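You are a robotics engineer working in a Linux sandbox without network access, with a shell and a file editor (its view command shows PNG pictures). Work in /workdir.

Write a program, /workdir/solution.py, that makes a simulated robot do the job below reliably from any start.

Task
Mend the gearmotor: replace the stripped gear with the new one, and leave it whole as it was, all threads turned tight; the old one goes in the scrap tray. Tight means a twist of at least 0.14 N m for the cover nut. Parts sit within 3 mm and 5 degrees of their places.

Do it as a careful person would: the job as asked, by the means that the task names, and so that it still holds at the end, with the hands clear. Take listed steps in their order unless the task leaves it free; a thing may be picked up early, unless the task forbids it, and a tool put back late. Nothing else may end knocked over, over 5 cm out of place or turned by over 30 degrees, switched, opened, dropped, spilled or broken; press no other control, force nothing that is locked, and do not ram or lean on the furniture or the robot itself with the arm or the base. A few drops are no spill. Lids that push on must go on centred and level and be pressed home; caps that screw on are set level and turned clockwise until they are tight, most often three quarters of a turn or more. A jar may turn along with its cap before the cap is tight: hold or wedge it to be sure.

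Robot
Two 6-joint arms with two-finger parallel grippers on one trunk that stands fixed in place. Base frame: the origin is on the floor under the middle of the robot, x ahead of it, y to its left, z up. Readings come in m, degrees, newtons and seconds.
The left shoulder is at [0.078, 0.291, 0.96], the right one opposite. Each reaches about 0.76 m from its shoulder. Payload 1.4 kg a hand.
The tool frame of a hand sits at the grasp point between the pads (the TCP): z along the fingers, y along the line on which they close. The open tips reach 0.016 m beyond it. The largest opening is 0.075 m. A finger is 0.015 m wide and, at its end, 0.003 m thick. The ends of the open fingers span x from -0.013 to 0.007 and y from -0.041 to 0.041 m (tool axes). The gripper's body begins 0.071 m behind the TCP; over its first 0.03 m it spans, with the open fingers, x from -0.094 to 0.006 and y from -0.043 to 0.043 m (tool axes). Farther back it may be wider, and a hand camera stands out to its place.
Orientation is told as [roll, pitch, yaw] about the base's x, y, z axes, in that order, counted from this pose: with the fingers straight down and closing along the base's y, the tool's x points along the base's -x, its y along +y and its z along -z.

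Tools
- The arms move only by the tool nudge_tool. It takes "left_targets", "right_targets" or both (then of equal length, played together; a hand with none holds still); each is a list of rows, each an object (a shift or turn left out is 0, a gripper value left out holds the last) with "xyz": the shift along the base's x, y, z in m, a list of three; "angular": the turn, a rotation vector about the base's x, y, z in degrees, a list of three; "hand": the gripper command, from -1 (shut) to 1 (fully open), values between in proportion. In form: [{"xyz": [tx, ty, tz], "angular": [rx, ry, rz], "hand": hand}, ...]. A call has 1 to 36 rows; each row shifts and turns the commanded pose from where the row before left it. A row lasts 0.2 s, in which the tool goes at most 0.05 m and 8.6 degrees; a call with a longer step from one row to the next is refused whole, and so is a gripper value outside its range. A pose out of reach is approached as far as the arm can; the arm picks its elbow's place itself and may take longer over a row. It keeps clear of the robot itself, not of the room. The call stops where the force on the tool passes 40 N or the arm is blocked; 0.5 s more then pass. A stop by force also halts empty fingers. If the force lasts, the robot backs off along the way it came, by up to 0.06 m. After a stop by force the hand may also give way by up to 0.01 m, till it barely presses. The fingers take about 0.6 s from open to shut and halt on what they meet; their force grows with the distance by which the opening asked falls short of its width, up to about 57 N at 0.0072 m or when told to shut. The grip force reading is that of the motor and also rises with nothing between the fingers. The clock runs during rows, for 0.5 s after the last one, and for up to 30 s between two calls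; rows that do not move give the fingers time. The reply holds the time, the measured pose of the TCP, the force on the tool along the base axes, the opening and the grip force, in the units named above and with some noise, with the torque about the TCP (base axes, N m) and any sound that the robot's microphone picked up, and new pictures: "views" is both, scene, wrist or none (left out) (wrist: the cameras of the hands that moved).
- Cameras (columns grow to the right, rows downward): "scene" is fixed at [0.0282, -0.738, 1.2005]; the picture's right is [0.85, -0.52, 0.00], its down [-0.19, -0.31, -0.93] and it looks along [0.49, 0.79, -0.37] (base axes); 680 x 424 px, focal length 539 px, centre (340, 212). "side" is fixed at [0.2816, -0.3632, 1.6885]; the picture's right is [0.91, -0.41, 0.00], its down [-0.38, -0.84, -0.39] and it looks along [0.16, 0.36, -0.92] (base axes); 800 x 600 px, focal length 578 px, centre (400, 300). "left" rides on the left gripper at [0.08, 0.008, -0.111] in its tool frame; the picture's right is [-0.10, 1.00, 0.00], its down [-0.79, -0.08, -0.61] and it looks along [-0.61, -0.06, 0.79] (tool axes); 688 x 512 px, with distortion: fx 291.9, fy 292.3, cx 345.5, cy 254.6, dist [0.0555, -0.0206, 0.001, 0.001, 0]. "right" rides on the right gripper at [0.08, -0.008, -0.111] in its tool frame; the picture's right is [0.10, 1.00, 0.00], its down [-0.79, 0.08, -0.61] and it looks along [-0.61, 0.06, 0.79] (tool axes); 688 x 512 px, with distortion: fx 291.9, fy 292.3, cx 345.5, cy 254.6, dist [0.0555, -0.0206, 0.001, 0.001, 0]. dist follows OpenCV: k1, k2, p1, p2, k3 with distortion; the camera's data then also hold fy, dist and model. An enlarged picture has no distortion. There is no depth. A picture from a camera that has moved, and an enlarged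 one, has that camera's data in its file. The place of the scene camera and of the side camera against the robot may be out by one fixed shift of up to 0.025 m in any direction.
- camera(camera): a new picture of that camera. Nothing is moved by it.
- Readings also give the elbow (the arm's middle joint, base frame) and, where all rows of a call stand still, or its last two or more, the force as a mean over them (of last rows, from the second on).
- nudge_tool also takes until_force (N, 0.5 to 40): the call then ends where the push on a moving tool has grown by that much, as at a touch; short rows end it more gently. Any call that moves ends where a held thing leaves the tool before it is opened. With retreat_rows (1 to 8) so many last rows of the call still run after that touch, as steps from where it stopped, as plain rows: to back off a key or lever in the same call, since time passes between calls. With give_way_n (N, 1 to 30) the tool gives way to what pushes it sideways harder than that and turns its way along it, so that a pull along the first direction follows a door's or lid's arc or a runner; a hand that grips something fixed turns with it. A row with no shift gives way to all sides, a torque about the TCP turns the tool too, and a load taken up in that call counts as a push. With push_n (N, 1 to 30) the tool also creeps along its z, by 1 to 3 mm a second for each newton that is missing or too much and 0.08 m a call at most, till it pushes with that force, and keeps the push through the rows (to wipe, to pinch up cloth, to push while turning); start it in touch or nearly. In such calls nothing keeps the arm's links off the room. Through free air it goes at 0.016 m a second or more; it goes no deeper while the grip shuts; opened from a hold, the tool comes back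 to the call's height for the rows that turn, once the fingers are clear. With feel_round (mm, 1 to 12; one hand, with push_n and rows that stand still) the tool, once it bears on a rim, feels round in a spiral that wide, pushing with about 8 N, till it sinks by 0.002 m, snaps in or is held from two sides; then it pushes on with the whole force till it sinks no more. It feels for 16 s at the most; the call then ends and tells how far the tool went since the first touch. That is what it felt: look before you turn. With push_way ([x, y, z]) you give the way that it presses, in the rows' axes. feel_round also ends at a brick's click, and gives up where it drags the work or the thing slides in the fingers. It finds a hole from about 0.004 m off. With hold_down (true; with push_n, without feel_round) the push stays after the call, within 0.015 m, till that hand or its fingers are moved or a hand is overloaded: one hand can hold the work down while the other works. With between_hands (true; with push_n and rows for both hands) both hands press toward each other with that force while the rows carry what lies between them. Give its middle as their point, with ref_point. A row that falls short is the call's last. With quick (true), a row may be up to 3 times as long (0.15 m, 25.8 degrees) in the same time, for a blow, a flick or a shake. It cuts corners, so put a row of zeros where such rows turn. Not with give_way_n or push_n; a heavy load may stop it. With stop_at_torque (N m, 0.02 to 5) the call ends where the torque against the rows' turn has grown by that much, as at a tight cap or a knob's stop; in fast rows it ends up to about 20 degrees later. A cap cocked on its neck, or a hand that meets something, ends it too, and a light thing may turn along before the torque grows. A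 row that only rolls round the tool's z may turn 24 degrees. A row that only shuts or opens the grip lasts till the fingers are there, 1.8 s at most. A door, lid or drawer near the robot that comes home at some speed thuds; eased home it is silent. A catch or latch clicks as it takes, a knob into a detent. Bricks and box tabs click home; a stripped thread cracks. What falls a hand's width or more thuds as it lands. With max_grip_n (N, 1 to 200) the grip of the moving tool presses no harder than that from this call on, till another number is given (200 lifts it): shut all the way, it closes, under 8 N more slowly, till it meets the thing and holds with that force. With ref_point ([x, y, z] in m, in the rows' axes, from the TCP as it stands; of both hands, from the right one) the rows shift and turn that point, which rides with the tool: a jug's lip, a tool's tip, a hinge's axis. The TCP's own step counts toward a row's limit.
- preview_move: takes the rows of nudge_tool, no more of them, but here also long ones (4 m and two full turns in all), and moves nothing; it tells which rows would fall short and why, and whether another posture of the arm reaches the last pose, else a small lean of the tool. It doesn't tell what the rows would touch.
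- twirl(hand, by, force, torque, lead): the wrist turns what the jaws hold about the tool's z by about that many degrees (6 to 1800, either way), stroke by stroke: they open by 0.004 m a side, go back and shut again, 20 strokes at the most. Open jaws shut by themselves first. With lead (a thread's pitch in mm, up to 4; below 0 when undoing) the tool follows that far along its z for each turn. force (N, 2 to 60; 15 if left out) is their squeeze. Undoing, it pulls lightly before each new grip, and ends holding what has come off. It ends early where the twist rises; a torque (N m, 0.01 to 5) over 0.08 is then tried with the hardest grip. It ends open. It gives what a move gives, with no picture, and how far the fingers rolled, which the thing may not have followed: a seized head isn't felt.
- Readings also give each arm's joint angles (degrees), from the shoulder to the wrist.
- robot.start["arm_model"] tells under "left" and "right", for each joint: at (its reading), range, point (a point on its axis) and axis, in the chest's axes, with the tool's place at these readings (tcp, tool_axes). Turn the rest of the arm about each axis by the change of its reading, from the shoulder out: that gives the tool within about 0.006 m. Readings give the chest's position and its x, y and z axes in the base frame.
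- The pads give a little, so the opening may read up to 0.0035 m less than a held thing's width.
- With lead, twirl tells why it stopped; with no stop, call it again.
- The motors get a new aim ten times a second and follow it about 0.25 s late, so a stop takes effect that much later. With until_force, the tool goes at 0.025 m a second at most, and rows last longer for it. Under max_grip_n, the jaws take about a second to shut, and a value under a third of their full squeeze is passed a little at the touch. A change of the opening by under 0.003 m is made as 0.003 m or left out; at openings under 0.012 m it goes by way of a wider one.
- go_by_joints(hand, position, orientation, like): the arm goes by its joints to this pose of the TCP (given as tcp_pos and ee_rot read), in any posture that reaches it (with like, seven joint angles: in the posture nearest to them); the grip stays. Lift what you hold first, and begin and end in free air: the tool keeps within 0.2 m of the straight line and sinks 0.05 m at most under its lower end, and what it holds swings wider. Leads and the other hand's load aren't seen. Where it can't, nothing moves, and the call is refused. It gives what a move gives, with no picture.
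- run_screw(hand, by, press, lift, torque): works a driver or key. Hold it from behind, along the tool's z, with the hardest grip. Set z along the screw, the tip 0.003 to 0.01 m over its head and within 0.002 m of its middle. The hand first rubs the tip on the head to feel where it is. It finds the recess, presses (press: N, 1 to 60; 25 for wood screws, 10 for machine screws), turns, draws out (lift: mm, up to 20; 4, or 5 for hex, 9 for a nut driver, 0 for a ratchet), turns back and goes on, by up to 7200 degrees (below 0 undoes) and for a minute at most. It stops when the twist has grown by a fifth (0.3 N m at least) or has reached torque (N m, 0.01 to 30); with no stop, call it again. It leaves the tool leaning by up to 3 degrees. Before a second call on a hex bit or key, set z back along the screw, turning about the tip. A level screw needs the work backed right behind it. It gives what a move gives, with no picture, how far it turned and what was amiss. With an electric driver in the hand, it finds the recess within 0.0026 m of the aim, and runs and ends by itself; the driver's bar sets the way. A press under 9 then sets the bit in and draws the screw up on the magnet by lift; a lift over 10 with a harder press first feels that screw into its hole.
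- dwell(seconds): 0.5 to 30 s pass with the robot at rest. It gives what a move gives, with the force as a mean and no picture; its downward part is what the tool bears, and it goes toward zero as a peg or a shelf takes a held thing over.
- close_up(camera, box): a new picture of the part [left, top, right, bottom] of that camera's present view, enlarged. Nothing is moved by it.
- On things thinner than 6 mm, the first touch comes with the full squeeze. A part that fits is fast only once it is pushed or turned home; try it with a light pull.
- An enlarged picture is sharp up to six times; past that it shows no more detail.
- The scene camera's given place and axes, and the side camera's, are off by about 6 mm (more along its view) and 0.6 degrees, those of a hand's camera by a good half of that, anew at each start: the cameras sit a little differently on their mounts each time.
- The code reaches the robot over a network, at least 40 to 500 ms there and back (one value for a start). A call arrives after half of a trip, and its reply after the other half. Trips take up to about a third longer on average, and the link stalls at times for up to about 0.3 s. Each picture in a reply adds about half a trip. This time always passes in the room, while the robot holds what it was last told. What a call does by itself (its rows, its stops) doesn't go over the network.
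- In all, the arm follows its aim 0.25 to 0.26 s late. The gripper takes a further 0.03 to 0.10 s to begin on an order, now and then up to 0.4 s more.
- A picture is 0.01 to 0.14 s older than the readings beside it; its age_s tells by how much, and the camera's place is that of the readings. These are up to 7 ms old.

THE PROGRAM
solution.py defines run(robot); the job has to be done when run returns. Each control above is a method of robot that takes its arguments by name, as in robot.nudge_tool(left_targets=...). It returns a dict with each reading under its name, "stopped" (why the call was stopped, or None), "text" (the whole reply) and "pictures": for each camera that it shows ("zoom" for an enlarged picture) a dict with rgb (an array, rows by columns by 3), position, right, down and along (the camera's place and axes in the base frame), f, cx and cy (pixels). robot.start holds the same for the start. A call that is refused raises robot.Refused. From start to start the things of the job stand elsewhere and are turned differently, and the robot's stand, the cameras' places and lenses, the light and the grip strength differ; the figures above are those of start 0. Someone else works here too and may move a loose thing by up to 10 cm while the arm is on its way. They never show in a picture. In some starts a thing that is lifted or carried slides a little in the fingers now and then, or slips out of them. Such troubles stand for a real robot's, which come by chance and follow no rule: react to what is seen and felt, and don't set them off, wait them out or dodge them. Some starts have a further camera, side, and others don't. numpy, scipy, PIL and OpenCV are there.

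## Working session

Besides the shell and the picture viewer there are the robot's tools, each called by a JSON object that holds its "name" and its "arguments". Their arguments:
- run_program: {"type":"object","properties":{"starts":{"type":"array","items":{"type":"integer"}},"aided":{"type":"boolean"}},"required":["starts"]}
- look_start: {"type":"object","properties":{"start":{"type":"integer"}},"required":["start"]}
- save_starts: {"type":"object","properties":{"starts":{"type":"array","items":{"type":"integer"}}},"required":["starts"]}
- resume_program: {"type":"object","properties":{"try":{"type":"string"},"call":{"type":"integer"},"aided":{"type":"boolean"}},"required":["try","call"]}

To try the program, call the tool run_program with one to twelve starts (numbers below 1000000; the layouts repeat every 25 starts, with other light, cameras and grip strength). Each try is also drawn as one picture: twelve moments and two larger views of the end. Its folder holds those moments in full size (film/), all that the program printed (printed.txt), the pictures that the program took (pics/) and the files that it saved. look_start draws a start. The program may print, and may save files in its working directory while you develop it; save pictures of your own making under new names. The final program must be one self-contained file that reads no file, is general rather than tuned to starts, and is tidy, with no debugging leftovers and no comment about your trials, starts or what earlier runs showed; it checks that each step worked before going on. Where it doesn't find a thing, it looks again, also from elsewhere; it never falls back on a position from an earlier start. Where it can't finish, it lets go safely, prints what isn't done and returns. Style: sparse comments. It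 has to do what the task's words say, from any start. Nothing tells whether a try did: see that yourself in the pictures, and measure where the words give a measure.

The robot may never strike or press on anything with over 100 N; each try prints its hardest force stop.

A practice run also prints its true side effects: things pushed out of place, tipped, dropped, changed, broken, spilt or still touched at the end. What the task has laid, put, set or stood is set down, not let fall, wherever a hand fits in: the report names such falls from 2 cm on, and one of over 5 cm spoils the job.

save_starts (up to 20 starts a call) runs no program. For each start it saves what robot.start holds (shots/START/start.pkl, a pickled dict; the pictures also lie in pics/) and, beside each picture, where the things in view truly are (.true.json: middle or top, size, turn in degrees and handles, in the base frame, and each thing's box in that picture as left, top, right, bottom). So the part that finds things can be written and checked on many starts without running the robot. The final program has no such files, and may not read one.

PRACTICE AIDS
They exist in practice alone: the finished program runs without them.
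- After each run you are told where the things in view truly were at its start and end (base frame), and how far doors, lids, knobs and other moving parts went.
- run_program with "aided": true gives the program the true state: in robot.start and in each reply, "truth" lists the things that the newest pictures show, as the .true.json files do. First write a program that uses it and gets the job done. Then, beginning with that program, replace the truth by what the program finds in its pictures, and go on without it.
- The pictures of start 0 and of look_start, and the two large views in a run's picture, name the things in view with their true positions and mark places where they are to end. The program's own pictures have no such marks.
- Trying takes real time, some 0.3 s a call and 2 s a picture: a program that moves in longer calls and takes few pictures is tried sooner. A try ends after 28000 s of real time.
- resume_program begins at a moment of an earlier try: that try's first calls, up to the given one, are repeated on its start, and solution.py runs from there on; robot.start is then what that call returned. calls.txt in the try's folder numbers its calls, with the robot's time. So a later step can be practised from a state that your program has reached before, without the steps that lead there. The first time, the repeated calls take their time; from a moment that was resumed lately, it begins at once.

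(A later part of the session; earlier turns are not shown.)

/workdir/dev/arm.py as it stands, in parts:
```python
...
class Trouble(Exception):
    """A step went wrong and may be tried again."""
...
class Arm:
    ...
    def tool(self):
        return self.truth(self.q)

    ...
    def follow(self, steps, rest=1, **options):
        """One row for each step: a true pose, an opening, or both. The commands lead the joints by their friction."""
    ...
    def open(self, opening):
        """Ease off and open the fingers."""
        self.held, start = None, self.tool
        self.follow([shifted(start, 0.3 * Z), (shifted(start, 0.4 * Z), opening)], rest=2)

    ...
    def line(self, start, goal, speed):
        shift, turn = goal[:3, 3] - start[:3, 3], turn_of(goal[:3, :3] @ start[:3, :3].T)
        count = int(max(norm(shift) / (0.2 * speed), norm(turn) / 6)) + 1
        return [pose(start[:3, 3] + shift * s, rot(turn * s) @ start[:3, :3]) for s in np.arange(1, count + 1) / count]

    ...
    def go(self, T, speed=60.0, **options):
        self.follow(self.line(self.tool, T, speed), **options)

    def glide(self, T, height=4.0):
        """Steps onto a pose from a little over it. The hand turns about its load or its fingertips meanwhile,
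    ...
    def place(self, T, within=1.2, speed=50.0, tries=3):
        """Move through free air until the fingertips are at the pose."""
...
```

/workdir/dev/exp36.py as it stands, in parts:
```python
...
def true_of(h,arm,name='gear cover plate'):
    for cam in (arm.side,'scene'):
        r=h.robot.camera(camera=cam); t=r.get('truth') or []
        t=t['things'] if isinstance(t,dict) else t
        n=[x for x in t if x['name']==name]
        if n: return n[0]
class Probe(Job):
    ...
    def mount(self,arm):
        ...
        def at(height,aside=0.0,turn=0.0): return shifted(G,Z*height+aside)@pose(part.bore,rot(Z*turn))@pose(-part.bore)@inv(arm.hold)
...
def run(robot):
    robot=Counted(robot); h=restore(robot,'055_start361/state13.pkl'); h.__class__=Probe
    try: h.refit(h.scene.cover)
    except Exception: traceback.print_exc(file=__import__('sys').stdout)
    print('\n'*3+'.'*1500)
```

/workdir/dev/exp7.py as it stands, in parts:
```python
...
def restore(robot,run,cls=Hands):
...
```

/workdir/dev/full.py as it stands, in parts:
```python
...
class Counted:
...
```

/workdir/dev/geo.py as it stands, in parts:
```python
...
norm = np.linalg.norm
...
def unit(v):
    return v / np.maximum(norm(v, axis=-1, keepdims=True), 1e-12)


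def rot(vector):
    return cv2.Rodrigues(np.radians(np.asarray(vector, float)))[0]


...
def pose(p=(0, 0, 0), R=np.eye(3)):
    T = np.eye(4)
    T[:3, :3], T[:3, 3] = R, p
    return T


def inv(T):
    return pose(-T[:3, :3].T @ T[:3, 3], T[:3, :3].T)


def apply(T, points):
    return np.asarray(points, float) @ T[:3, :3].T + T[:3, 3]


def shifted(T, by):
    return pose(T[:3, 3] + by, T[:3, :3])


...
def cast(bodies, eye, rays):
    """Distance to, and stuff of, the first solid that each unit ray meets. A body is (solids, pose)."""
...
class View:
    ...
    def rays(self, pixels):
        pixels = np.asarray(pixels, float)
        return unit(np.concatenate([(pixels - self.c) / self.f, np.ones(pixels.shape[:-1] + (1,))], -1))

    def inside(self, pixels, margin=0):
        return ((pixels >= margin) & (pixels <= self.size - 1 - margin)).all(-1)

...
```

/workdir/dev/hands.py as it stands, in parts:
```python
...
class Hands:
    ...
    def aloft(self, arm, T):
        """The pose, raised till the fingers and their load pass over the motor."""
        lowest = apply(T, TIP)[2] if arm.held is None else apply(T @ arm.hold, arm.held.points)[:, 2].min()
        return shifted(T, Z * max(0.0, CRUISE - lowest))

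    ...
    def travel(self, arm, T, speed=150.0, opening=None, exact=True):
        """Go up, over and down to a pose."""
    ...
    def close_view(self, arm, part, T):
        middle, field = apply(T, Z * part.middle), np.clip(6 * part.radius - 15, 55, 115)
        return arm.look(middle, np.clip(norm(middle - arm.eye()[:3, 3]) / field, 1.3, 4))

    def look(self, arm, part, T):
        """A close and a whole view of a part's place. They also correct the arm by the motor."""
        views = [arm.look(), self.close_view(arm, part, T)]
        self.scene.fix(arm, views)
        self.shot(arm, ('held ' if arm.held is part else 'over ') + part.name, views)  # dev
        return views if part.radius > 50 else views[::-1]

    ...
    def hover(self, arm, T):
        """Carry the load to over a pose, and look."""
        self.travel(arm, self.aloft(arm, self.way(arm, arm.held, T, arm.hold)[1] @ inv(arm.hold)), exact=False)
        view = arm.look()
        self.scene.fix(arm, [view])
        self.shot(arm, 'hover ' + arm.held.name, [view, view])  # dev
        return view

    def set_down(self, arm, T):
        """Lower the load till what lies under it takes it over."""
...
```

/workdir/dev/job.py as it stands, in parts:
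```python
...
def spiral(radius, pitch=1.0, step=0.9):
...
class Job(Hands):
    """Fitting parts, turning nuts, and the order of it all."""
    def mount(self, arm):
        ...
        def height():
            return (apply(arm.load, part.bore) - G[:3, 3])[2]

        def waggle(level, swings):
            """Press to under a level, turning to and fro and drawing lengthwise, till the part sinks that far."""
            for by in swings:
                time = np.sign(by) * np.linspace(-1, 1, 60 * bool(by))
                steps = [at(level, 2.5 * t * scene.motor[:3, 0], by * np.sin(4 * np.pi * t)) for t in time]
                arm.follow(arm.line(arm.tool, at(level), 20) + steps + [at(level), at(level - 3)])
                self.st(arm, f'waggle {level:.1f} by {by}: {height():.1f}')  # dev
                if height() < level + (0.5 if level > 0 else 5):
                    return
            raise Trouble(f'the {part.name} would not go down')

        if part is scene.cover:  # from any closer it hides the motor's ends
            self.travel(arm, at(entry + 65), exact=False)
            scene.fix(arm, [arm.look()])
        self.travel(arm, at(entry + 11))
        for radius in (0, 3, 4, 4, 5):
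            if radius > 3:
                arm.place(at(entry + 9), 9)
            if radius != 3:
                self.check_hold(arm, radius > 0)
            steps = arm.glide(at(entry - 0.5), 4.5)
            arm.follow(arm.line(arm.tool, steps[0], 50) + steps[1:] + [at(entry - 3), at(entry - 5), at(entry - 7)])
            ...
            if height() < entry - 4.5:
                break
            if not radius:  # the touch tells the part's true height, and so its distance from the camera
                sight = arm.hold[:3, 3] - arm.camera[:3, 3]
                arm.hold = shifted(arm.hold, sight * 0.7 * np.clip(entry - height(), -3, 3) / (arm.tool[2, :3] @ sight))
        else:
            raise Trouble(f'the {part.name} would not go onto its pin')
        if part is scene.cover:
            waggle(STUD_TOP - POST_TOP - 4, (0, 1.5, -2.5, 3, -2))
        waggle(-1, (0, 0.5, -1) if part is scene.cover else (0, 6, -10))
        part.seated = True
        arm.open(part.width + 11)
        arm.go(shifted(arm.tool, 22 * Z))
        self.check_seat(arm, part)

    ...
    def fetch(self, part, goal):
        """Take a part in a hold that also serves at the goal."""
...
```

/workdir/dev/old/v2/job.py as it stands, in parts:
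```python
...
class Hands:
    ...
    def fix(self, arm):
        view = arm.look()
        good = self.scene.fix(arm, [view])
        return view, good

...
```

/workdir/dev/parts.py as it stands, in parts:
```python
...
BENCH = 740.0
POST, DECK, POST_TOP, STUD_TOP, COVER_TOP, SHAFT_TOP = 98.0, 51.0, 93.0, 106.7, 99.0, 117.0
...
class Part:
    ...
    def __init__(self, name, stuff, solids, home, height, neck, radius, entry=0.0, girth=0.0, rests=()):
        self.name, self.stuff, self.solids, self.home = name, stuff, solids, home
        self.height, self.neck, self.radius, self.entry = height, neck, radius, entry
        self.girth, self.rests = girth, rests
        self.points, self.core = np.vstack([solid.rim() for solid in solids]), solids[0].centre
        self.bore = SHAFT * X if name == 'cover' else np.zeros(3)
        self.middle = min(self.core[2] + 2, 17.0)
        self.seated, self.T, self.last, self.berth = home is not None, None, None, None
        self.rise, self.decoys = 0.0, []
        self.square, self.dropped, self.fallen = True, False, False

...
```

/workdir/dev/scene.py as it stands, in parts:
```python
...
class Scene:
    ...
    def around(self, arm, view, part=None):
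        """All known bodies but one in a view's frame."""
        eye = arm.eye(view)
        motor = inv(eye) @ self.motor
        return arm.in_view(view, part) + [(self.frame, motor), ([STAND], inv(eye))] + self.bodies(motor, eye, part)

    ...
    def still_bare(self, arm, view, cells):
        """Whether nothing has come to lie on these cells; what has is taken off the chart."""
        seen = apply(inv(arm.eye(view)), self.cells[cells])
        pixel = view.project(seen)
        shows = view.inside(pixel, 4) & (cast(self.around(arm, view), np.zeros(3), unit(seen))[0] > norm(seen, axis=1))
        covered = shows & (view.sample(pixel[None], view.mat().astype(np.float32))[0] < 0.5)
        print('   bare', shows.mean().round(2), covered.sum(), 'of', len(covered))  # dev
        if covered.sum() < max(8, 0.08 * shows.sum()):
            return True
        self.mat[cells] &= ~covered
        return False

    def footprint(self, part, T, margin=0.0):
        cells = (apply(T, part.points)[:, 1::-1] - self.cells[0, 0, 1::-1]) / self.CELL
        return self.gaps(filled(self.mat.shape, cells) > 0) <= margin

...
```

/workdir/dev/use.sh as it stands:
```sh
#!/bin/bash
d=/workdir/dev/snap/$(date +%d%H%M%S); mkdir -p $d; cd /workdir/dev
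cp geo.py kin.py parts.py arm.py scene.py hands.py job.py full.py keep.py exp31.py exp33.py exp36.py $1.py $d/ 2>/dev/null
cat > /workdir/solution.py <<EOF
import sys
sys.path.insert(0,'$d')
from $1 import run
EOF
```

View /workdir/pics/m361b.png

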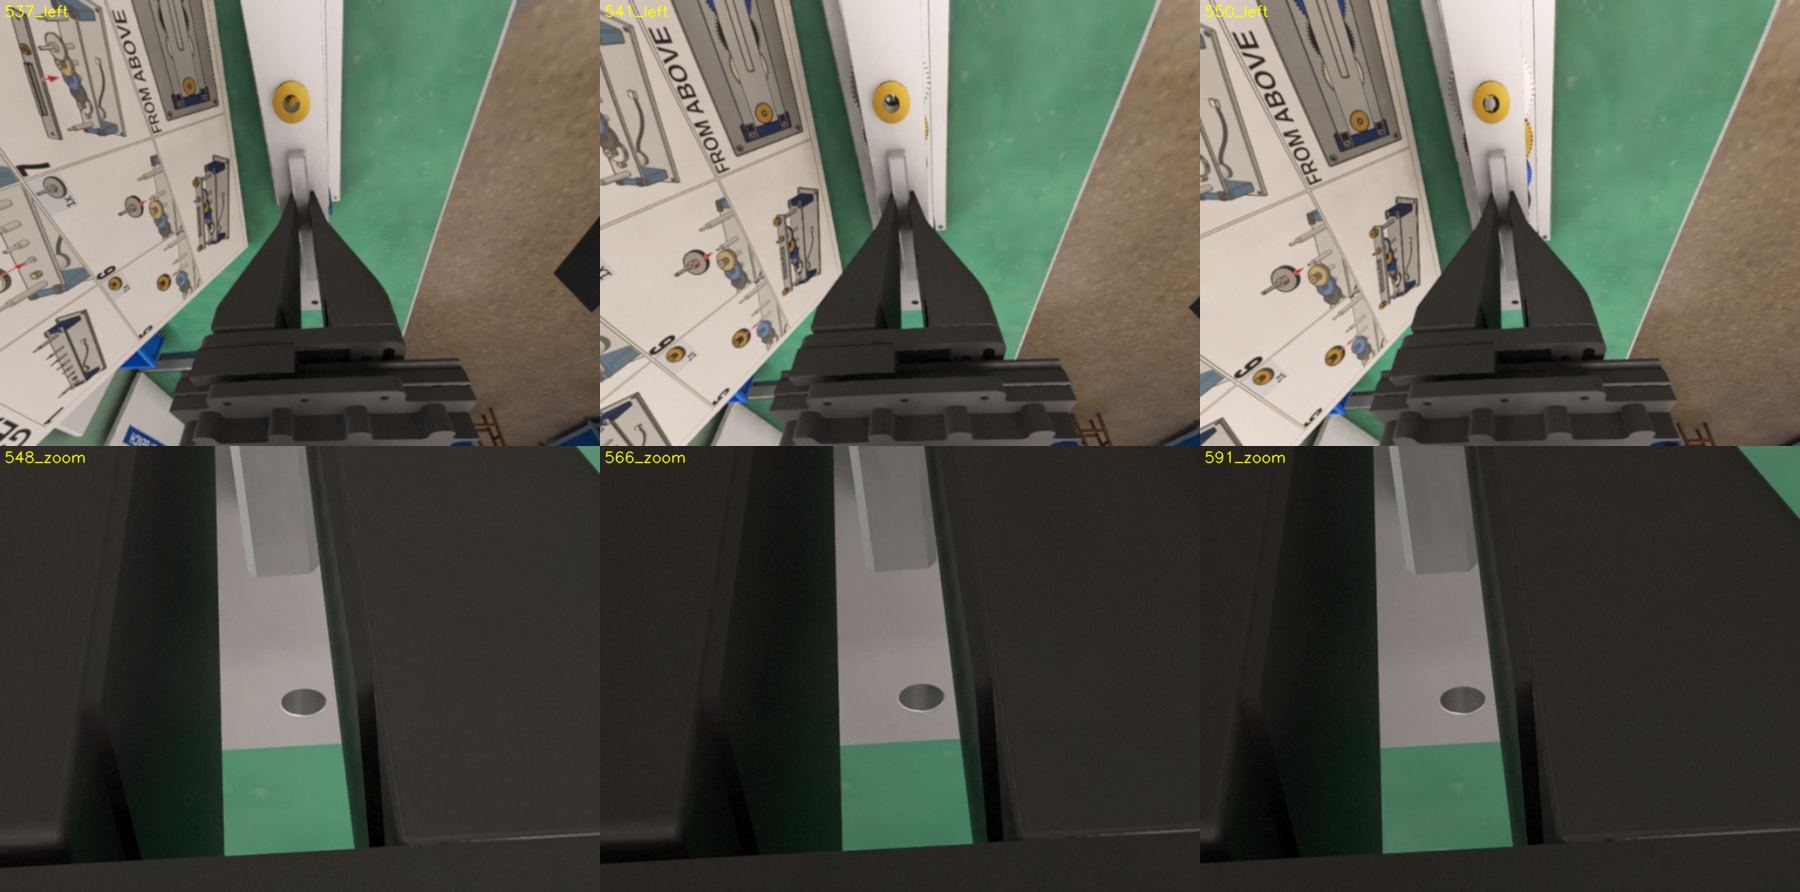

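```bash
cd /workdir; cp dev/scene.py dev/old/scene_v12.py; cp dev/hands.py dev/old/hands_v12.py; python - <<'EOF'
def edit(p,*pairs):
    s=open(p).read()
    for a,b in pairs:
        assert s.count(a)==1,a
        s=s.replace(a,b)
    open(p,'w').write(s)
edit('dev/job.py',
('''            for by in swings:
                time = np.sign(by) * np.linspace(-1, 1, 60 * bool(by))
                steps = [at(level, 2.5 * t * scene.motor[:3, 0], by * np.sin(4 * np.pi * t)) for t in time]
                arm.follow(arm.line(arm.tool, at(level), 20) + steps + [at(level), at(level - 3)])
                self.st(arm, f'waggle {level:.1f} by {by}: {height():.1f}')  # dev
                if height() < level + (0.5 if level > 0 else 5):
                    return
''','''            aside = np.zeros(3)
            for by, along in ((0, 0), *swings):
                time = np.linspace(-1, 1, 60 * bool(by))
                steps = [at(level, aside + along * t * scene.motor[:3, 0], by * np.sin(4 * np.pi * t)) for t in time]
                arm.follow(arm.line(arm.tool, at(level, aside), 20) + steps + [at(level, aside), at(level - 3, aside)])
                self.st(arm, f'waggle {level:.1f} by {by}: {height():.1f}')  # dev
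                if height() < level + (0.5 if level > 0 else 5):
                    return
                if by and level > 0:  # the soft arm slides outward as it presses
                    aside -= 0.8 * scene.back * (scene.back @ (apply(arm.load, part.bore) - apply(G, part.bore)))
'''),
('''        if part is scene.cover:  # from any closer it hides the motor's ends
            self.travel(arm, at(entry + 65), exact=False)
''','''        if part is scene.cover:  # from right above it hides the motor
            self.travel(arm, at(entry + 25, -60 * scene.back))
'''),
("waggle(STUD_TOP - POST_TOP - 4, (0, 1.5, -2.5, 3, -2))","waggle(STUD_TOP - POST_TOP - 4, ((1.5, 3), (2, -5), (2.5, 6), (3, -5)))"),
("waggle(-1, (0, 0.5, -1) if part is scene.cover else (0, 6, -10))","waggle(-1, ((0.5, 2.5), (1, -2.5)) if part is scene.cover else ((6, 2.5), (10, -2.5)))"))
edit('dev/scene.py',
('''        shows = view.inside(pixel, 4) & (cast(self.around(arm, view), np.zeros(3), unit(seen))[0] > norm(seen, axis=1))
''','''        shows, bodies = view.inside(pixel, 4), self.around(arm, view)
        for aside in itertools.product((-10, 0, 10), repeat=2):  # well clear of the load's edges and holes
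            shows &= cast(bodies, np.zeros(3), view.rays(pixel + aside))[0] > norm(seen, axis=1)
'''))
EOF
cat > dev/exp37.py <<'EOF'
from exp36 import *
import sys
class Done(Exception): pass
class Inject(Job):
    def shot(self,*a): pass
    def check_hold(self,arm,pushed=False):
        arm.hold=self.base
        Job.check_hold(self,arm,pushed); self.base=arm.hold
        u,v,yaw=self.inj; b=arm.held.bore
        arm.hold=arm.hold@pose(b)@inv(pose([u,v,0],rot(Z*yaw)))@pose(-b)
    def st(self,arm,tag):
        if tag.startswith(('pushed','spiral','waggle')): self.out.append(tag.replace('waggle ','').replace('9.7 by ',''))
        if tag.startswith('pushed') and len(self.out)==1:
            t=true_of(self,arm); self.out.append(str(np.round(1000*(np.array(t['centre'])-[.51,.18,.841])))+f" {t['yaw']}")
def run(robot):
    robot=Counted(robot); h=restore(robot,'055_start361/state13.pkl'); h.__class__=Inject; sc=h.scene; part=sc.cover; h.out=[]
    try:
        arm,_=h.fetch(part,sc.motor@part.home); h.base=arm.hold
        def stop(*a): raise Done
        arm.open=stop
        for inj in INJ:
            h.inj=inj; h.out=[]; arm.hold=h.base
            try: h.mount(arm)
            except Done: res='ok'
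            except Trouble as t: res=str(t)
            part.seated=False
            print('RES',inj,res,'|',' ; '.join(h.out),flush=True)
            arm.hold=h.base; arm.go(h.aloft(arm,shifted(arm.tool,20*Z)),30)
            if inj is INJ[0]: print('RES bare',sc.still_bare(arm,h.hover(arm,pose([425,205,BENCH],sc.motor[:3,:3])),sc.footprint(part,pose([425,205,BENCH],sc.motor[:3,:3]),8)))
    except Exception: traceback.print_exc(file=sys.stdout)
    print('\n'*3+'.'*1500)
INJ=[(0,0,0),(0,0,0),(2.5,0,0),(-2.5,0,0),(0,2,0),(0,-2,0),(0,0,1.2),(0,0,-1.2),(2.5,1.5,1),(-2.5,1.5,-1),(2.5,-1.5,-1),(-2.5,-1.5,1)]
EOF
bash dev/use.sh exp37
```

```text
(no output)
```

{"name": "resume_program", "arguments": {"try": "055_start361", "call": 469, "aided": true}}

```text
start 361: the program ran to its end; ended at 1627 s after 271 calls; force stops 0; side effects: rw cover is still touched; picture: runs/058_start361/film.png
truly, at the start (base frame, m): new gear middle [0.483, -0.089, 0.747], turned -26.0 degrees; black gear middle [0.51, 0.211, 0.807], turned -90.0 degrees; blue gear middle [0.51, 0.185, 0.814], turned -90.0 degrees; gold gear middle [0.51, 0.158, 0.821], turned -90.0 degrees; output gear middle [0.51, 0.129, 0.839], turned -90.0 degrees; gear cover plate middle [0.51, 0.18, 0.841], turned -90.0 degrees; cover nut middle [0.51, 0.278, 0.845], turned -90.0 degrees; cover nut middle [0.51, 0.082, 0.845], turned -90.0 degrees; stripped gear middle [0.51, 0.237, 0.8], turned -90.0 degrees; scrap tray top [0.51, -0.2, 0.744], turned -90.0 degrees; scrap tray middle [0.51, -0.2, 0.757], turned -90.0 degrees; leaflet middle [0.685, 0.168, 0.873], turned -97.0 degrees
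truly, at the end (base frame, m): new gear middle [0.51, 0.237, 0.8], turned -86.0 degrees; black gear middle [0.51, 0.211, 0.807], turned -84.0 degrees; blue gear middle [0.51, 0.185, 0.814], turned -89.0 degrees; gold gear middle [0.51, 0.158, 0.821], turned -26.0 degrees; output gear middle [0.51, 0.129, 0.839], turned -94.0 degrees; gear cover plate middle [0.511, 0.18, 0.87], turned -90.0 degrees; cover nut middle [0.509, 0.359, 0.746], turned -164.0 degrees; cover nut middle [0.463, 0.011, 0.746], turned -16.0 degrees; stripped gear middle [0.509, -0.208, 0.751], turned -25.0 degrees; scrap tray top [0.51, -0.2, 0.744], turned -90.0 degrees; leaflet middle [0.685, 0.168, 0.873], turned -97.0 degrees; scrap tray middle [0.51, -0.2, 0.757], turned -90.0 degrees
4.2 ; 2: 7.9 ; -1.0 by 0: 5.8 ; -1.0 by 0.5: 4.5 ; -1.0 by 1: 4.5
   fix left True  0.85 maha 3.3 dtool [-0.79 -0.63  0.46] [ 0.03  0.05 -0.39] [ -12.   30.   83.   67.   92. -103.]
   fix left True  0.93 maha 2.7 dtool [ 0.71 -0.25  1.52] [-0.08 -0.27  0.16] [ -10.   45.   62.   73.   92. -102.]
   sight cover met 0.87 d [-0.06 -0.   -0.01 -0.09  0.59  0.3 ]
RES (2.5, -1.5, -1) the cover would not go down | pushed -5.3 ; [ 0. -3. 14.] -91.0 ; 0: 17.5 ; 1.5: 17.7 ; 2: 17.6 ; 2.5: 5.9 ; -1.0 by 0: 4.5 ; -1.0 by 0.5: 4.1 ; -1.0 by 1: 4.3
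   fix left True  0.83 maha 3.0 dtool [-0.76 -0.34  0.48] [ 0.09  0.04 -0.38] [ -12.   30.   84.   67.   92. -103.]
   fix left True  0.94 maha 2.9 dtool [ 0.69 -0.36  1.27] [-0.12 -0.24  0.24] [ -10.   45.   63.   73.   92. -102.]
   sight cover met 0.87 d [-0.18  0.02  0.02  0.   -0.02 -0.03]
RES (-2.5, -1.5, 1) the cover would not go down | pushed -6.6 ; [-1.  1. 13.] -89.0 ; 0: 17.0 ; 1.5: 4.6 ; -1.0 by 0: 4.1 ; -1.0 by 0.5: 4.0 ; -1.0 by 1: 4.0



............................................................................................................................................................................................................................................................................................................................................................................................................................................................................................................................................................................................................................................................................................................................................................................................................................................................................................................................................................................................................................................................................................................................................................................................................................................................................................................................................................................................................................................................................................................................................................
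```

```bash
cd /workdir; d=$(ls -d runs/*_start361 | tail -1); echo $d; grep -E "^RES|bare|Trace|Error" $d/printed.txt | cut -c1-260; grep "fix" $d/printed.txt | head -12
```

```text
runs/058_start361
RES (0, 0, 0) ok | pushed -8.2 ; [ 0. -2. 14.] -90.0 ; 0: 15.4 ; 1.5: 3.4 ; -1.0 by 0: 1.6
   bare 0.0 0 of 739
RES bare True
RES (0, 0, 0) ok | pushed -8.6 ; [ 0. -2. 14.] -90.0 ; 0: 14.8 ; 1.5: 2.3 ; -1.0 by 0: 1.0
   bare 0.0 0 of 739
RES bare True
RES (2.5, 0, 0) the cover would not go down | pushed 3.1 ; [ 2. -4. 23.] -90.0 ; pushed 1.1 ; spiral 1.4 ; pushed 3.2 ; spiral 3.1 ; pushed -6.5 ; 0: 16.5 ; 1.5: 17.0 ; 2: 17.3 ; 2.5: 17.0 ; 3: 17.5
RES (-2.5, 0, 0) ok | pushed -9.6 ; [ 0.  0. 10.] -90.0 ; 0: 5.4 ; -1.0 by 0: 3.4
RES (0, 2, 0) the cover would not go onto its pin | pushed 3.4 ; [ 5. -4. 23.] -90.0 ; pushed 1.3 ; spiral 1.2 ; pushed 3.6 ; spiral 3.3 ; pushed 3.4 ; spiral 3.3 ; pushed 3.6 ; spiral 3.2
RES (0, -2, 0) ok | pushed -7.3 ; [-1. -1. 13.] -90.0 ; 0: 6.4 ; -1.0 by 0: 3.7
RES (0, 0, 1.2) ok | pushed -6.6 ; [ 0. -2. 14.] -89.0 ; 0: 16.9 ; 1.5: 4.7 ; -1.0 by 0: 3.6
RES (0, 0, -1.2) the cover would not go down | pushed -6.2 ; [ 2. -1. 14.] -91.0 ; 0: 13.0 ; 1.5: 10.8 ; 2: 10.0 ; -1.0 by 0: 6.8 ; -1.0 by 0.5: 4.3 ; -1.0 by 1: 4.2
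RES (2.5, 1.5, 1) ok | pushed 3.6 ; [ 2. -7. 24.] -89.0 ; pushed 1.9 ; spiral 1.4 ; pushed 3.4 ; spiral 3.6 ; pushed 3.6 ; spiral 3.6 ; pushed -5.8 ; 0: 17.3 ; 1.5: 17.5 ; 2: 16.8 ; 2.5: 5.7 ; -1.0 by 0: 3.5
RES (-2.5, 1.5, -1) the cover would not go down | pushed -6.4 ; [ 3.  1. 13.] -91.0 ; 0: 16.9 ; 1.5: 14.2 ; 2: 7.9 ; -1.0 by 0: 5.8 ; -1.0 by 0.5: 4.5 ; -1.0 by 1: 4.5
RES (2.5, -1.5, -1) the cover would not go down | pushed -5.3 ; [ 0. -3. 14.] -91.0 ; 0: 17.5 ; 1.5: 17.7 ; 2: 17.6 ; 2.5: 5.9 ; -1.0 by 0: 4.5 ; -1.0 by 0.5: 4.1 ; -1.0 by 1: 4.3
RES (-2.5, -1.5, 1) the cover would not go down | pushed -6.6 ; [-1.  1. 13.] -89.0 ; 0: 17.0 ; 1.5: 4.6 ; -1.0 by 0: 4.1 ; -1.0 by 0.5: 4.0 ; -1.0 by 1: 4.0
   fix left True  0.73 maha 4.0 dtool [ 0.7  -0.12  0.56] [ 0.02 -0.06 -0.28] [ -7.  25.  97.  58.  89. -99.]
   fix left True  0.68 maha 3.4 dtool [0.89 0.39 0.58] [ 0.06 -0.1  -0.16] [  -7.   36.  105.   39.   88. -100.]
   fix left True  0.74 maha 0.8 dtool [ 0.29  0.13 -0.34] [ 0.07 -0.04 -0.07] [ -10.   29.   86.   65.   88. -103.]
   fix left True  0.85 maha 8.3 dtool [-0.35 -0.23  2.43] [-0.02 -0.19  0.08] [  -9.   44.   64.   72.   88. -101.]
   fix left True  0.79 maha 0.5 dtool [ 0.27 -0.43 -0.11] [-0.04 -0.06 -0.12] [ -7.  26.  94.  60.  88. -99.]
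   fix left True  0.79 maha 1.8 dtool [ 0.36  0.15 -0.55] [ 0.11 -0.06 -0.15] [ -10.   29.   86.   65.   88. -102.]
   fix left True  0.9 maha 9.7 dtool [0.76 0.28 1.52] [-0.08 -0.14  0.21] [  -9.   44.   64.   72.   88. -100.]
   fix left True  0.79 maha 0.6 dtool [-0.08 -0.25 -0.06] [ 0.02 -0.01 -0.18] [ -7.  26.  94.  60.  88. -99.]
   fix left True  0.8 maha 1.0 dtool [-0.    0.02 -0.01] [ 0.08 -0.04 -0.17] [ -10.   29.   86.   65.   88. -102.]
   fix left True  0.9 maha 5.3 dtool [ 0.17 -0.2   2.86] [-0.08 -0.26  0.12] [  -9.   44.   64.   71.   88. -101.]
   fix left True  0.91 maha 2.6 dtool [-0.25 -0.13  0.35] [ 0.   -0.02 -0.01] [  -9.   45.   64.   71.   88. -101.]
   fix left True  0.9 maha 1.9 dtool [ 0.23 -0.05  0.34] [ 0.   -0.1   0.03] [  -9.   45.   63.   72.   89. -101.]
```

```bash
cd /workdir; for f in runs/0{46,48,55}_start*/printed.txt; do echo "$(basename $(dirname $f)) $(sed -n '/^== refit cover/,/pushed/p' $f | grep -E 'fix|pushed' | tail -3 | sed -E 's/.*maha ([0-9.]+) dtool (\[[^]]*\]).*/\1 \2/; s/.*pushed ([-0-9.]+).*/pushed \1/' | tr -s ' ' | tr '\n' '|') $(sed -n '/^== refit cover/,/^== fasten/p' $f | grep -m1 'waggle -1' | sed -E 's/.*: ([-0-9.]+) .*/seat \1/') first: $(sed -n '/^== remove cover/,/^== remove output/p' $f | grep -c bare)"; done; sed -n '/def look(self, arm, part/,/def check_seat/p;/def lift/,/def hover/p;/def put_aside/,/# Standing/p' dev/hands.py
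```

```text
046_start250 3.8 [0.43 1.79 1.21]|1.4 [ 0.35 -0.26 -0.3 ]|pushed -10.1| seat 0.4 first: 4
046_start251 0.4 [-0.29 -0.56 0.28]|0.3 [ 0.16 -0.13 0.15]|pushed -7.8| seat 0.7 first: 1
046_start253 1.9 [ 0.87 1.29 -0.74]|4.2 [0.36 1.4 2.38]|pushed -10.2| seat 2.1 first: 2
046_start254 0.4 [-0.59 0.57 -1.04]|2.5 [1.1 0.23 2.46]|pushed -10.7| seat 2.2 first: 4
046_start257 0.8 [-1.37 0.27 -0.36]|2.7 [ 0.81 -0.38 1.75]|pushed -9.8| seat 1.9 first: 4
046_start258   first: 1
046_start260 0.3 [-0.31 0. -0.09]|1.3 [ 0.4 -0.28 0.15]|pushed -0.2| seat -0.4 first: 1
046_start261 0.4 [-0.33 0.44 0.35]|2.9 [ 0.19 -0.23 2.68]|pushed -7.4| seat 2.7 first: 2
046_start262 1.6 [-0.15 -1.26 -2.27]|2.8 [ 1.03 0.01 -1.59]|pushed -1.7| seat -0.3 first: 2
046_start264 1.9 [-1.2 0.73 -1.96]|1.1 [ 1.2 -0.36 0.27]|pushed -8.0| seat -0.4 first: 1
046_start265 0.5 [-1.01 0.01 -0.05]|0.6 [0.68 0.23 0.49]|pushed -5.6| seat 0.1 first: 2
046_start267 0.1 [0.21 0.05 0.14]|0.7 [ 0.45 -0.1 -0.67]|pushed -0.4| seat 0.1 first: 2
048_start300 2.0 [-1.57 0.55 -1.26]|2.5 [0.23 0.43 0.68]|pushed -11.6| seat -0.8 first: 0
048_start301 0.2 [-0.27 -0.28 0.23]|0.5 [ 0.22 -0.55 -0.04]|pushed -7.9| seat 0.9 first: 1
048_start303 1.7 [ 0.07 1.4 -1.32]|2.1 [0.48 0.19 1. ]|pushed 0.4| seat 0.3 first: 2
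048_start308 3.8 [-0.55 0.39 2.36]|1.7 [-0.22 -0.28 1. ]|pushed -9.1| seat 2.2 first: 4
048_start309 1.6 [-0.64 0.31 1.77]|1.1 [ 0.84 -0.18 0.21]|pushed -9.4| seat 1.3 first: 2
048_start311 0.4 [1.02 0.03 0.65]|3.1 [-0. -0.45 2.78]|pushed -8.2| seat 3.0 first: 1
048_start314 0.0 [0. 0. 0.]|1.9 [-0.15 0.11 -0.43]|pushed -8.5| seat 0.2 first: 4
048_start315 2.0 [ 0.98 1.41 -1.24]|1.4 [0.14 0.03 1.39]|pushed -9.3| seat 0.2 first: 2
048_start316 1.1 [ 1. -0.68 -0.16]|3.1 [ 0.21 -0.2 2.52]|pushed -0.0| seat 1.3 first: 2
048_start317   first: 1
048_start319 1.6 [ 1.12 0.95 -1.09]|1.9 [ 0.07 -0.92 -0.7 ]|pushed -9.1| seat -0.6 first: 4
048_start323 0.2 [-0.28 0.48 -0.93]|0.6 [ 0.43 0.17 -0.19]|pushed -9.3| seat -1.0 first: 1
055_start350 2.3 [ 0.92 1.54 -1.43]|1.3 [-0.06 -0. 0.48]|pushed -8.8| seat -0.1 first: 4
055_start352 0.2 [ 0.33 -0.45 0.38]|1.0 [-0.1 0.02 -0.87]|pushed -6.8| seat -0.1 first: 4
055_start353 1.8 [ 1.09 1.28 -0.88]|1.4 [0.23 0.04 0.74]|pushed 0.8| seat 0.2 first: 2
055_start356 0.4 [-0.15 -0.04 0.12]|2.6 [ 0.52 -0.34 2.6 ]|pushed -9.2| seat 1.8 first: 4
055_start361 2.8 [ 0.47 1.11 -0.85]|10.6 [-0.39 -0.34 2.91]|pushed -8.1|  first: 1
055_start364 0.0 [0. 0. 0.]|4.4 [ 0.22 -1.31 -1.61]|pushed -11.2| seat -0.9 first: 4
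055_start365 1.4 [-0.03 1.37 -1.65]|1.7 [ 0.21 -0.05 1.19]|pushed -7.8| seat 1.0 first: 4
055_start366 0.7 [0.13 0.67 0.44]|1.5 [ 1.14 -0.05 0.03]|pushed -8.5| seat -0.2 first: 2
055_start367 0.7 [-0.5 0.61 -0.14]|0.9 [ 0.46 -0.27 0.36]|pushed -8.5| seat 0.4 first: 1
055_start369 2.0 [-1.21 1.41 -1.84]|3.6 [0.23 0.61 2.73]|pushed -7.5| seat 1.6 first: 4
055_start371 0.1 [-0.23 -0.2 0.24]|0.7 [ 0.04 -0.41 -0.78]|pushed -11.9| seat 0.8 first: 1
055_start373 0.8 [ 0.68 0.9 -0.84]|1.4 [ 0.79 -0.13 -0.49]|pushed -5.6| seat -1.1 first: 1
    def look(self, arm, part, T):
        """A close and a whole view of a part's place. They also correct the arm by the motor."""
        views = [arm.look(), self.close_view(arm, part, T)]
        self.scene.fix(arm, views)
        self.shot(arm, ('held ' if arm.held is part else 'over ') + part.name, views)  # dev
        return views if part.radius > 50 else views[::-1]

    def shot(self, arm, tag, views):  # dev
        keep_shot(self, arm, tag, views)  # dev

    def check_place(self, arm, part, close):
        """See that a loose part is where it is thought to be, and correct that. A close hand shades its colour."""
        scene = self.scene
        views = self.look(arm, part, scene.where(part))
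        if part.seated or scene.hidden(part, part.T, arm.eye()) > 0.6:
            return
        spread = (3, 3, 1.5, 1, 1, 2) if close else (5, 5, 2, 1, 1, 4)
        mark, T = scene.recognise(arm, views, part, part.T, spread, part.dropped or not part.square)
        if mark < 0.42 or not (close and mark > 0.6 or scene.tinted(arm, views[0], part, T)):
            part.decoys.append(part.T[:3, 3])
            part.lose(part.T)
            raise Trouble(f'the {part.name} is not where it was')
        if angle_between(T[:3, 2], part.T[:3, 2]) > 22:
            self.locate(part, T)
            raise Trouble(f'the {part.name} lies otherwise than it seemed')
        part.T = T

    def check_hold(self, arm, pushed=False):
        """See how the part lies in the fingers. A push may have tipped it, but only a clear view can tell."""
        part = arm.held
        views = self.look(arm, part, arm.load)
        for spread, need in (((2, 2, 1.5, 1, 3 if pushed else 1, 2), 0.7), ((2, 2, 1.5, 0.3, 0.3, 2), 0.35),
                             ((0.2 * part.radius + 2, 3, 4, 6, 8, 3), 0.5)):
            mark, T = self.scene.sight(arm, views, part, arm.load, spread)
            if mark > need:
                arm.hold = inv(arm.tool) @ T
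                return
        raise Trouble(f'the {part.name} has shifted in the fingers')

    def check_seat(self, arm, part):
    def lift(self, arm, part, T):
        """Raise the gripped part from its pose, straight up while it is on a pin."""
        self.confirm(arm, part)
        arm.held, arm.hold = part, inv(arm.tool) @ T
        guided, part.seated, part.T, part.rise, part.decoys = part.seated, False, None, 0.0, []
        start = arm.tool
        if guided:
            arm.go(shifted(start, Z * (part.entry + 5)), 25)
            self.st(arm, 'drawn')  # dev
        arm.go(self.aloft(arm, start), 60)

    def hover(self, arm, T):
    def put_aside(self, arm, holds, near):
        """Set the load on a free place."""
        part, scene = arm.held, self.scene
        for _ in range(4):
            T, part.berth = self.spot(part, holds, near) if part.berth is None else part.berth, None
            if T is None:
                raise Trouble(f'there is no free place for the {part.name}')
            if scene.still_bare(arm, self.hover(arm, T), scene.footprint(part, T, 8)):
                break
        self.set_down(arm, T)

    # Standing a fallen part up
```

```bash
cd /workdir; cat > dev/ed2.py <<'EOF'
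def edit(p,*pairs):
    s=open(p).read()
    for a,b in pairs:
        assert s.count(a)==1,a
        s=s.replace(a,b)
    open(p,'w').write(s)
EOF
cd dev; python - <<'EOF'
from ed2 import edit
edit('hands.py',
('''        views = [arm.look(), self.close_view(arm, part, T)]
        self.scene.fix(arm, views)
''','''        views = [arm.look(), self.close_view(arm, part, T)]
        if arm.held is not self.scene.cover:  # it hides the motor
            self.scene.fix(arm, views)
'''),
('''        arm.held, arm.hold = part, inv(arm.tool) @ T
        guided,''','''        arm.held, arm.hold = part, inv(arm.tool) @ T
        if part.square and part.T is not None:
            part.former = part.T
        guided,'''),
('''        """Set the load on a free place."""
''','''        """Set the load on a free place or, failing that, where it lay before."""
'''),
('''            if T is None:
                raise Trouble(f'there is no free place for the {part.name}')
            if scene.still_bare(arm, self.hover(arm, T), scene.footprint(part, T, 8)):
                break
        self.set_down(arm, T)
''','''            if T is None or scene.still_bare(arm, self.hover(arm, T), scene.footprint(part, T, 8)):
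                break
        if T is None and part.former is None:
            raise Trouble(f'there is no free place for the {part.name}')
        self.set_down(arm, part.former if T is None else T)
'''))
edit('parts.py',("        self.rise, self.decoys = 0.0, []\n","        self.rise, self.decoys, self.former = 0.0, [], None\n"))
edit('job.py',("        if part is scene.cover:  # from right above it hides the motor\n","        if part is scene.cover:  # the last look at the motor has to be from beside it\n"))
edit('exp37.py',("INJ=[(0,0,0),(0,0,0),(2.5,0,0),(-2.5,0,0),(0,2,0),(0,-2,0),(0,0,1.2),(0,0,-1.2),(2.5,1.5,1),(-2.5,1.5,-1),(2.5,-1.5,-1),(-2.5,-1.5,1)]","INJ=[(0,0,0),(1.5,0,0),(0,1.5,0),(0,0,-1.2),(1.5,-1.5,-1),(-2.5,1.5,-1),(2,1,1)]"))
EOF
cd ..; bash dev/use.sh exp37
```

```text
(no output)
```

{"name": "resume_program", "arguments": {"try": "055_start361", "call": 469, "aided": true}}

```text
start 361: the program ran to its end; ended at 1398 s after 204 calls; force stops 0; side effects: rw cover is still touched; picture: runs/059_start361/film.png
truly, at the start (base frame, m): new gear middle [0.483, -0.089, 0.747], turned -26.0 degrees; black gear middle [0.51, 0.211, 0.807], turned -90.0 degrees; blue gear middle [0.51, 0.185, 0.814], turned -90.0 degrees; gold gear middle [0.51, 0.158, 0.821], turned -90.0 degrees; output gear middle [0.51, 0.129, 0.839], turned -90.0 degrees; gear cover plate middle [0.51, 0.18, 0.841], turned -90.0 degrees; cover nut middle [0.51, 0.278, 0.845], turned -90.0 degrees; cover nut middle [0.51, 0.082, 0.845], turned -90.0 degrees; stripped gear middle [0.51, 0.237, 0.8], turned -90.0 degrees; scrap tray top [0.51, -0.2, 0.744], turned -90.0 degrees; scrap tray middle [0.51, -0.2, 0.757], turned -90.0 degrees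; leaflet middle [0.685, 0.168, 0.873], turned -97.0 degrees
truly, at the end (base frame, m): new gear middle [0.51, 0.237, 0.8], turned -86.0 degrees; black gear middle [0.51, 0.211, 0.807], turned -84.0 degrees; blue gear middle [0.51, 0.185, 0.814], turned -89.0 degrees; gold gear middle [0.51, 0.158, 0.821], turned -26.0 degrees; output gear middle [0.51, 0.129, 0.839], turned -91.0 degrees; gear cover plate middle [0.517, 0.172, 0.885], turned -89.0 degrees; cover nut middle [0.509, 0.359, 0.746], turned -164.0 degrees; cover nut middle [0.463, 0.011, 0.746], turned -16.0 degrees; stripped gear middle [0.509, -0.208, 0.751], turned -25.0 degrees; scrap tray top [0.51, -0.2, 0.744], turned -90.0 degrees; leaflet middle [0.685, 0.168, 0.873], turned -97.0 degrees; scrap tray middle [0.51, -0.2, 0.757], turned -90.0 degrees
o its pin | pushed 1.6 ; [ 1. -7. 24.] -91.0 ; pushed 0.4 ; spiral 0.3 ; pushed -0.0 ; spiral 0.0 ; pushed 0.5 ; spiral 0.0 ; pushed -0.1 ; spiral 0.1
   fix left True  0.82 maha 5.1 dtool [-0.79 -0.97  1.03] [-0.1   0.02 -0.26] [ -10.   29.   86.   65.   87. -101.]
   sight cover met 0.85 d [ 0.02 -0.03  0.04 -0.14 -0.3  -0.01]
RES (-2.5, 1.5, -1) ok | pushed -7.5 ; [ 2.  1. 15.] -91.0 ; 0: 14.3 ; 1.5: 10.6 ; 2: 8.2 ; -1.0 by 0: 2.9
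   fix left True  0.79 maha 0.5 dtool [0.1  0.07 0.36] [ 0.01 -0.05  0.02] [ -10.   29.   86.   65.   88. -102.]
   sight cover met 0.86 d [-0.21 -0.03  0.02 -0.18  1.3   0.08]
   sight cover met 0.87 d [-0.03  0.02  0.01  0.07 -0.   -0.06]
   sight cover met 0.87 d [ 0.17 -0.03  0.07 -0.25 -0.75 -0.16]
   sight cover met 0.86 d [-0.02 -0.01  0.01  0.1   0.09  0.13]
RES (2, 1, 1) the cover would not go onto its pin | pushed 2.2 ; [ 2. -6. 24.] -89.0 ; pushed 0.7 ; spiral 0.8 ; pushed 2.0 ; spiral 1.7 ; pushed 2.5 ; spiral 2.3 ; pushed 1.8 ; spiral 1.9



............................................................................................................................................................................................................................................................................................................................................................................................................................................................................................................................................................................................................................................................................................................................................................................................................................................................................................................................................................................................................................................................................................................................................................................................................................................................................................................................................................................................................................................................................................................................................................
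```

```bash
cd /workdir; d=$(ls -d runs/*_start361 | tail -1); echo $d; grep -E "^RES|bare|Trace|Error" $d/printed.txt | cut -c1-260; grep "fix" $d/printed.txt | head -12
```

```text
runs/059_start361
RES (0, 0, 0) ok | pushed -9.1 ; [ 0. -1. 14.] -90.0 ; 0: 5.2 ; -1.0 by 0: 0.8
   bare 0.0 0 of 739
RES bare True
RES (1.5, 0, 0) the cover would not go onto its pin | pushed 1.6 ; [ 4. -7. 24.] -90.0 ; pushed 0.5 ; spiral 0.3 ; pushed 1.7 ; spiral 1.7 ; pushed 1.8 ; spiral 1.8 ; pushed 1.8 ; spiral 1.7
RES (0, 1.5, 0) ok | pushed 0.7 ; [ 3. -4. 23.] -90.0 ; pushed 0.3 ; spiral 0.2 ; pushed 1.1 ; spiral 1.2 ; pushed 0.9 ; spiral 1.2 ; pushed 1.5 ; spiral -9.1 ; 0: 14.5 ; 1.5: 3.6 ; -1.0 by 0: 1.0
RES (0, 0, -1.2) the cover would not go down | pushed -9.2 ; [ 0. -1. 14.] -91.0 ; 0: 13.9 ; 1.5: 10.6 ; 2: 11.1 ; 2.5: 6.9 ; -1.0 by 0: 6.6 ; -1.0 by 0.5: 6.8 ; -1.0 by 1: 7.7
RES (1.5, -1.5, -1) the cover would not go onto its pin | pushed 1.6 ; [ 1. -7. 24.] -91.0 ; pushed 0.4 ; spiral 0.3 ; pushed -0.0 ; spiral 0.0 ; pushed 0.5 ; spiral 0.0 ; pushed -0.1 ; spiral 0.1
RES (-2.5, 1.5, -1) ok | pushed -7.5 ; [ 2.  1. 15.] -91.0 ; 0: 14.3 ; 1.5: 10.6 ; 2: 8.2 ; -1.0 by 0: 2.9
RES (2, 1, 1) the cover would not go onto its pin | pushed 2.2 ; [ 2. -6. 24.] -89.0 ; pushed 0.7 ; spiral 0.8 ; pushed 2.0 ; spiral 1.7 ; pushed 2.5 ; spiral 2.3 ; pushed 1.8 ; spiral 1.9
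   fix left True  0.72 maha 4.2 dtool [ 0.7  -0.18  0.7 ] [ 0.   -0.06 -0.28] [ -7.  24.  97.  58.  89. -99.]
   fix left True  0.71 maha 3.5 dtool [ 0.87 -0.97  0.7 ] [-0.09 -0.15 -0.28] [  -7.   36.  105.   39.   88. -100.]
   fix left True  0.77 maha 2.6 dtool [-0.73  0.1   1.  ] [ 0.11 -0.   -0.23] [ -10.   29.   86.   65.   89. -103.]
   fix left True  0.77 maha 0.8 dtool [ 0.36 -0.04 -0.3 ] [-0.05 -0.03  0.1 ] [ -7.  26.  94.  60.  88. -99.]
   fix left True  0.79 maha 2.7 dtool [-0.32 -0.26  0.92] [ 0.01 -0.07 -0.21] [ -10.   29.   85.   65.   88. -102.]
   fix left True  0.8 maha 3.4 dtool [ 0.74  0.3  -0.56] [ 0.05 -0.08  0.09] [ -10.   29.   85.   65.   89. -102.]
   fix left True  0.84 maha 5.3 dtool [ 0.7   0.32 -0.81] [ 0.04 -0.04  0.12] [ -11.   29.   85.   66.   91. -103.]
   fix left True  0.83 maha 0.9 dtool [-0.04  0.09 -0.19] [ 0.06  0.01 -0.09] [ -12.   29.   85.   66.   91. -103.]
   fix left True  0.82 maha 5.1 dtool [-0.79 -0.97  1.03] [-0.1   0.02 -0.26] [ -10.   29.   86.   65.   87. -101.]
   fix left True  0.79 maha 0.5 dtool [0.1  0.07 0.36] [ 0.01 -0.05  0.02] [ -10.   29.   86.   65.   88. -102.]
```

```bash
cd /workdir/dev; python - <<'EOF'
from ed2 import edit
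s=open('job.py').read()
a=s.index("        def waggle(level, swings):"); b=s.index("        part.seated = True\n        arm.open(part.width + 11)\n        arm.go(shifted(arm.tool, 22 * Z))")
new='''        def push(aside=0.0):
            """Try for the pin. Where the part goes on, the pin is."""
            steps = arm.glide(at(entry - 0.5, aside), 4.5)
            steps += [at(entry - depth, aside) for depth in (3, 5, 7)]
            arm.follow(arm.line(arm.tool, steps[0], 50) + steps[1:])
            self.st(arm, f'pushed {height() - entry:.1f}')  # dev
            entered = height() < entry - 4.5
            G[:3, 3] += entered * aside
            return entered

        def seek(radius):
            if part is scene.cover:  # the loose shaft would sway along with a sliding cover
                return any(push(rot(Z * way) @ X * (radius - 1)) for way in (0, 120, 240, 60, 180, 300))
            arm.follow([at(entry - 4.5, aside) for aside in spiral(radius)] + [at(entry - 4.5), at(entry - 7)])
            self.st(arm, f'spiral {height() - entry:.1f}')  # dev
            return height() < entry - 4.5

        def waggle(level, swings):
            """Press to under a level, turning to and fro and drawing lengthwise, till the part sinks that far."""
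            aside = np.zeros(3)
            for by, along in ((0, 0), *swings):
                time = np.linspace(-1, 1, 60 * bool(by))
                steps = [at(level, aside + along * t * scene.motor[:3, 0], by * np.sin(4 * np.pi * t)) for t in time]
                arm.follow(arm.line(arm.tool, at(level, aside), 20) + steps + [at(level, aside), at(level - 3, aside)])
                self.st(arm, f'waggle {level:.1f} by {by}: {height():.1f}')  # dev
                if height() < max(level + 0.5, 4):
                    return
                if by and part is scene.cover:  # the soft arm slides outward as it presses
                    aside -= 0.8 * scene.back * (scene.back @ (apply(arm.load, part.bore) - apply(G, part.bore)))
            raise Trouble(f'the {part.name} would not go down')

        if part is scene.cover:  # the last look at the motor has to be from beside it
            self.travel(arm, at(entry + 25, -60 * scene.back))
            scene.fix(arm, [arm.look()])
        self.travel(arm, at(entry + 11))
        for radius in (0, 3, 4, 4, 5):
            if radius > 3:
                arm.place(at(entry + 9), 9)
            if radius != 3:
                self.check_hold(arm, radius > 0)
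            if push() or radius and seek(radius):
                break
            if not radius:  # the touch tells the part's true height, and so its distance from the camera
                sight = arm.hold[:3, 3] - arm.camera[:3, 3]
                arm.hold = shifted(arm.hold, sight * 0.7 * np.clip(entry - height(), -3, 3) / (arm.tool[2, :3] @ sight))
        else:
            raise Trouble(f'the {part.name} would not go onto its pin')
        if part is scene.cover:  # it may come to rest on both studs, then on one
            for level in (STUD_TOP - POST_TOP - 4, 3, -1):
                waggle(level, ((1.5, 3), (2, -5), (2.5, 6), (3.5, -5)))
        else:
            waggle(-1, ((6, 2.5), (10, -2.5)))
'''
open('job.py','w').write(s[:a]+new+s[b:])
edit('exp37.py',("INJ=[(0,0,0),(1.5,0,0),(0,1.5,0),(0,0,-1.2),(1.5,-1.5,-1),(-2.5,1.5,-1),(2,1,1)]","INJ=[(1.5,0,0),(0,1.5,0),(0,0,-1.2),(1.5,-1.5,-1),(-2.5,1.5,-1),(2,1,1),(0,0,-1.5)]"),
("            if inj is INJ[0]: print(","            if False: print("))
EOF
cd ..; bash dev/use.sh exp37
```

```text
(no output)
```

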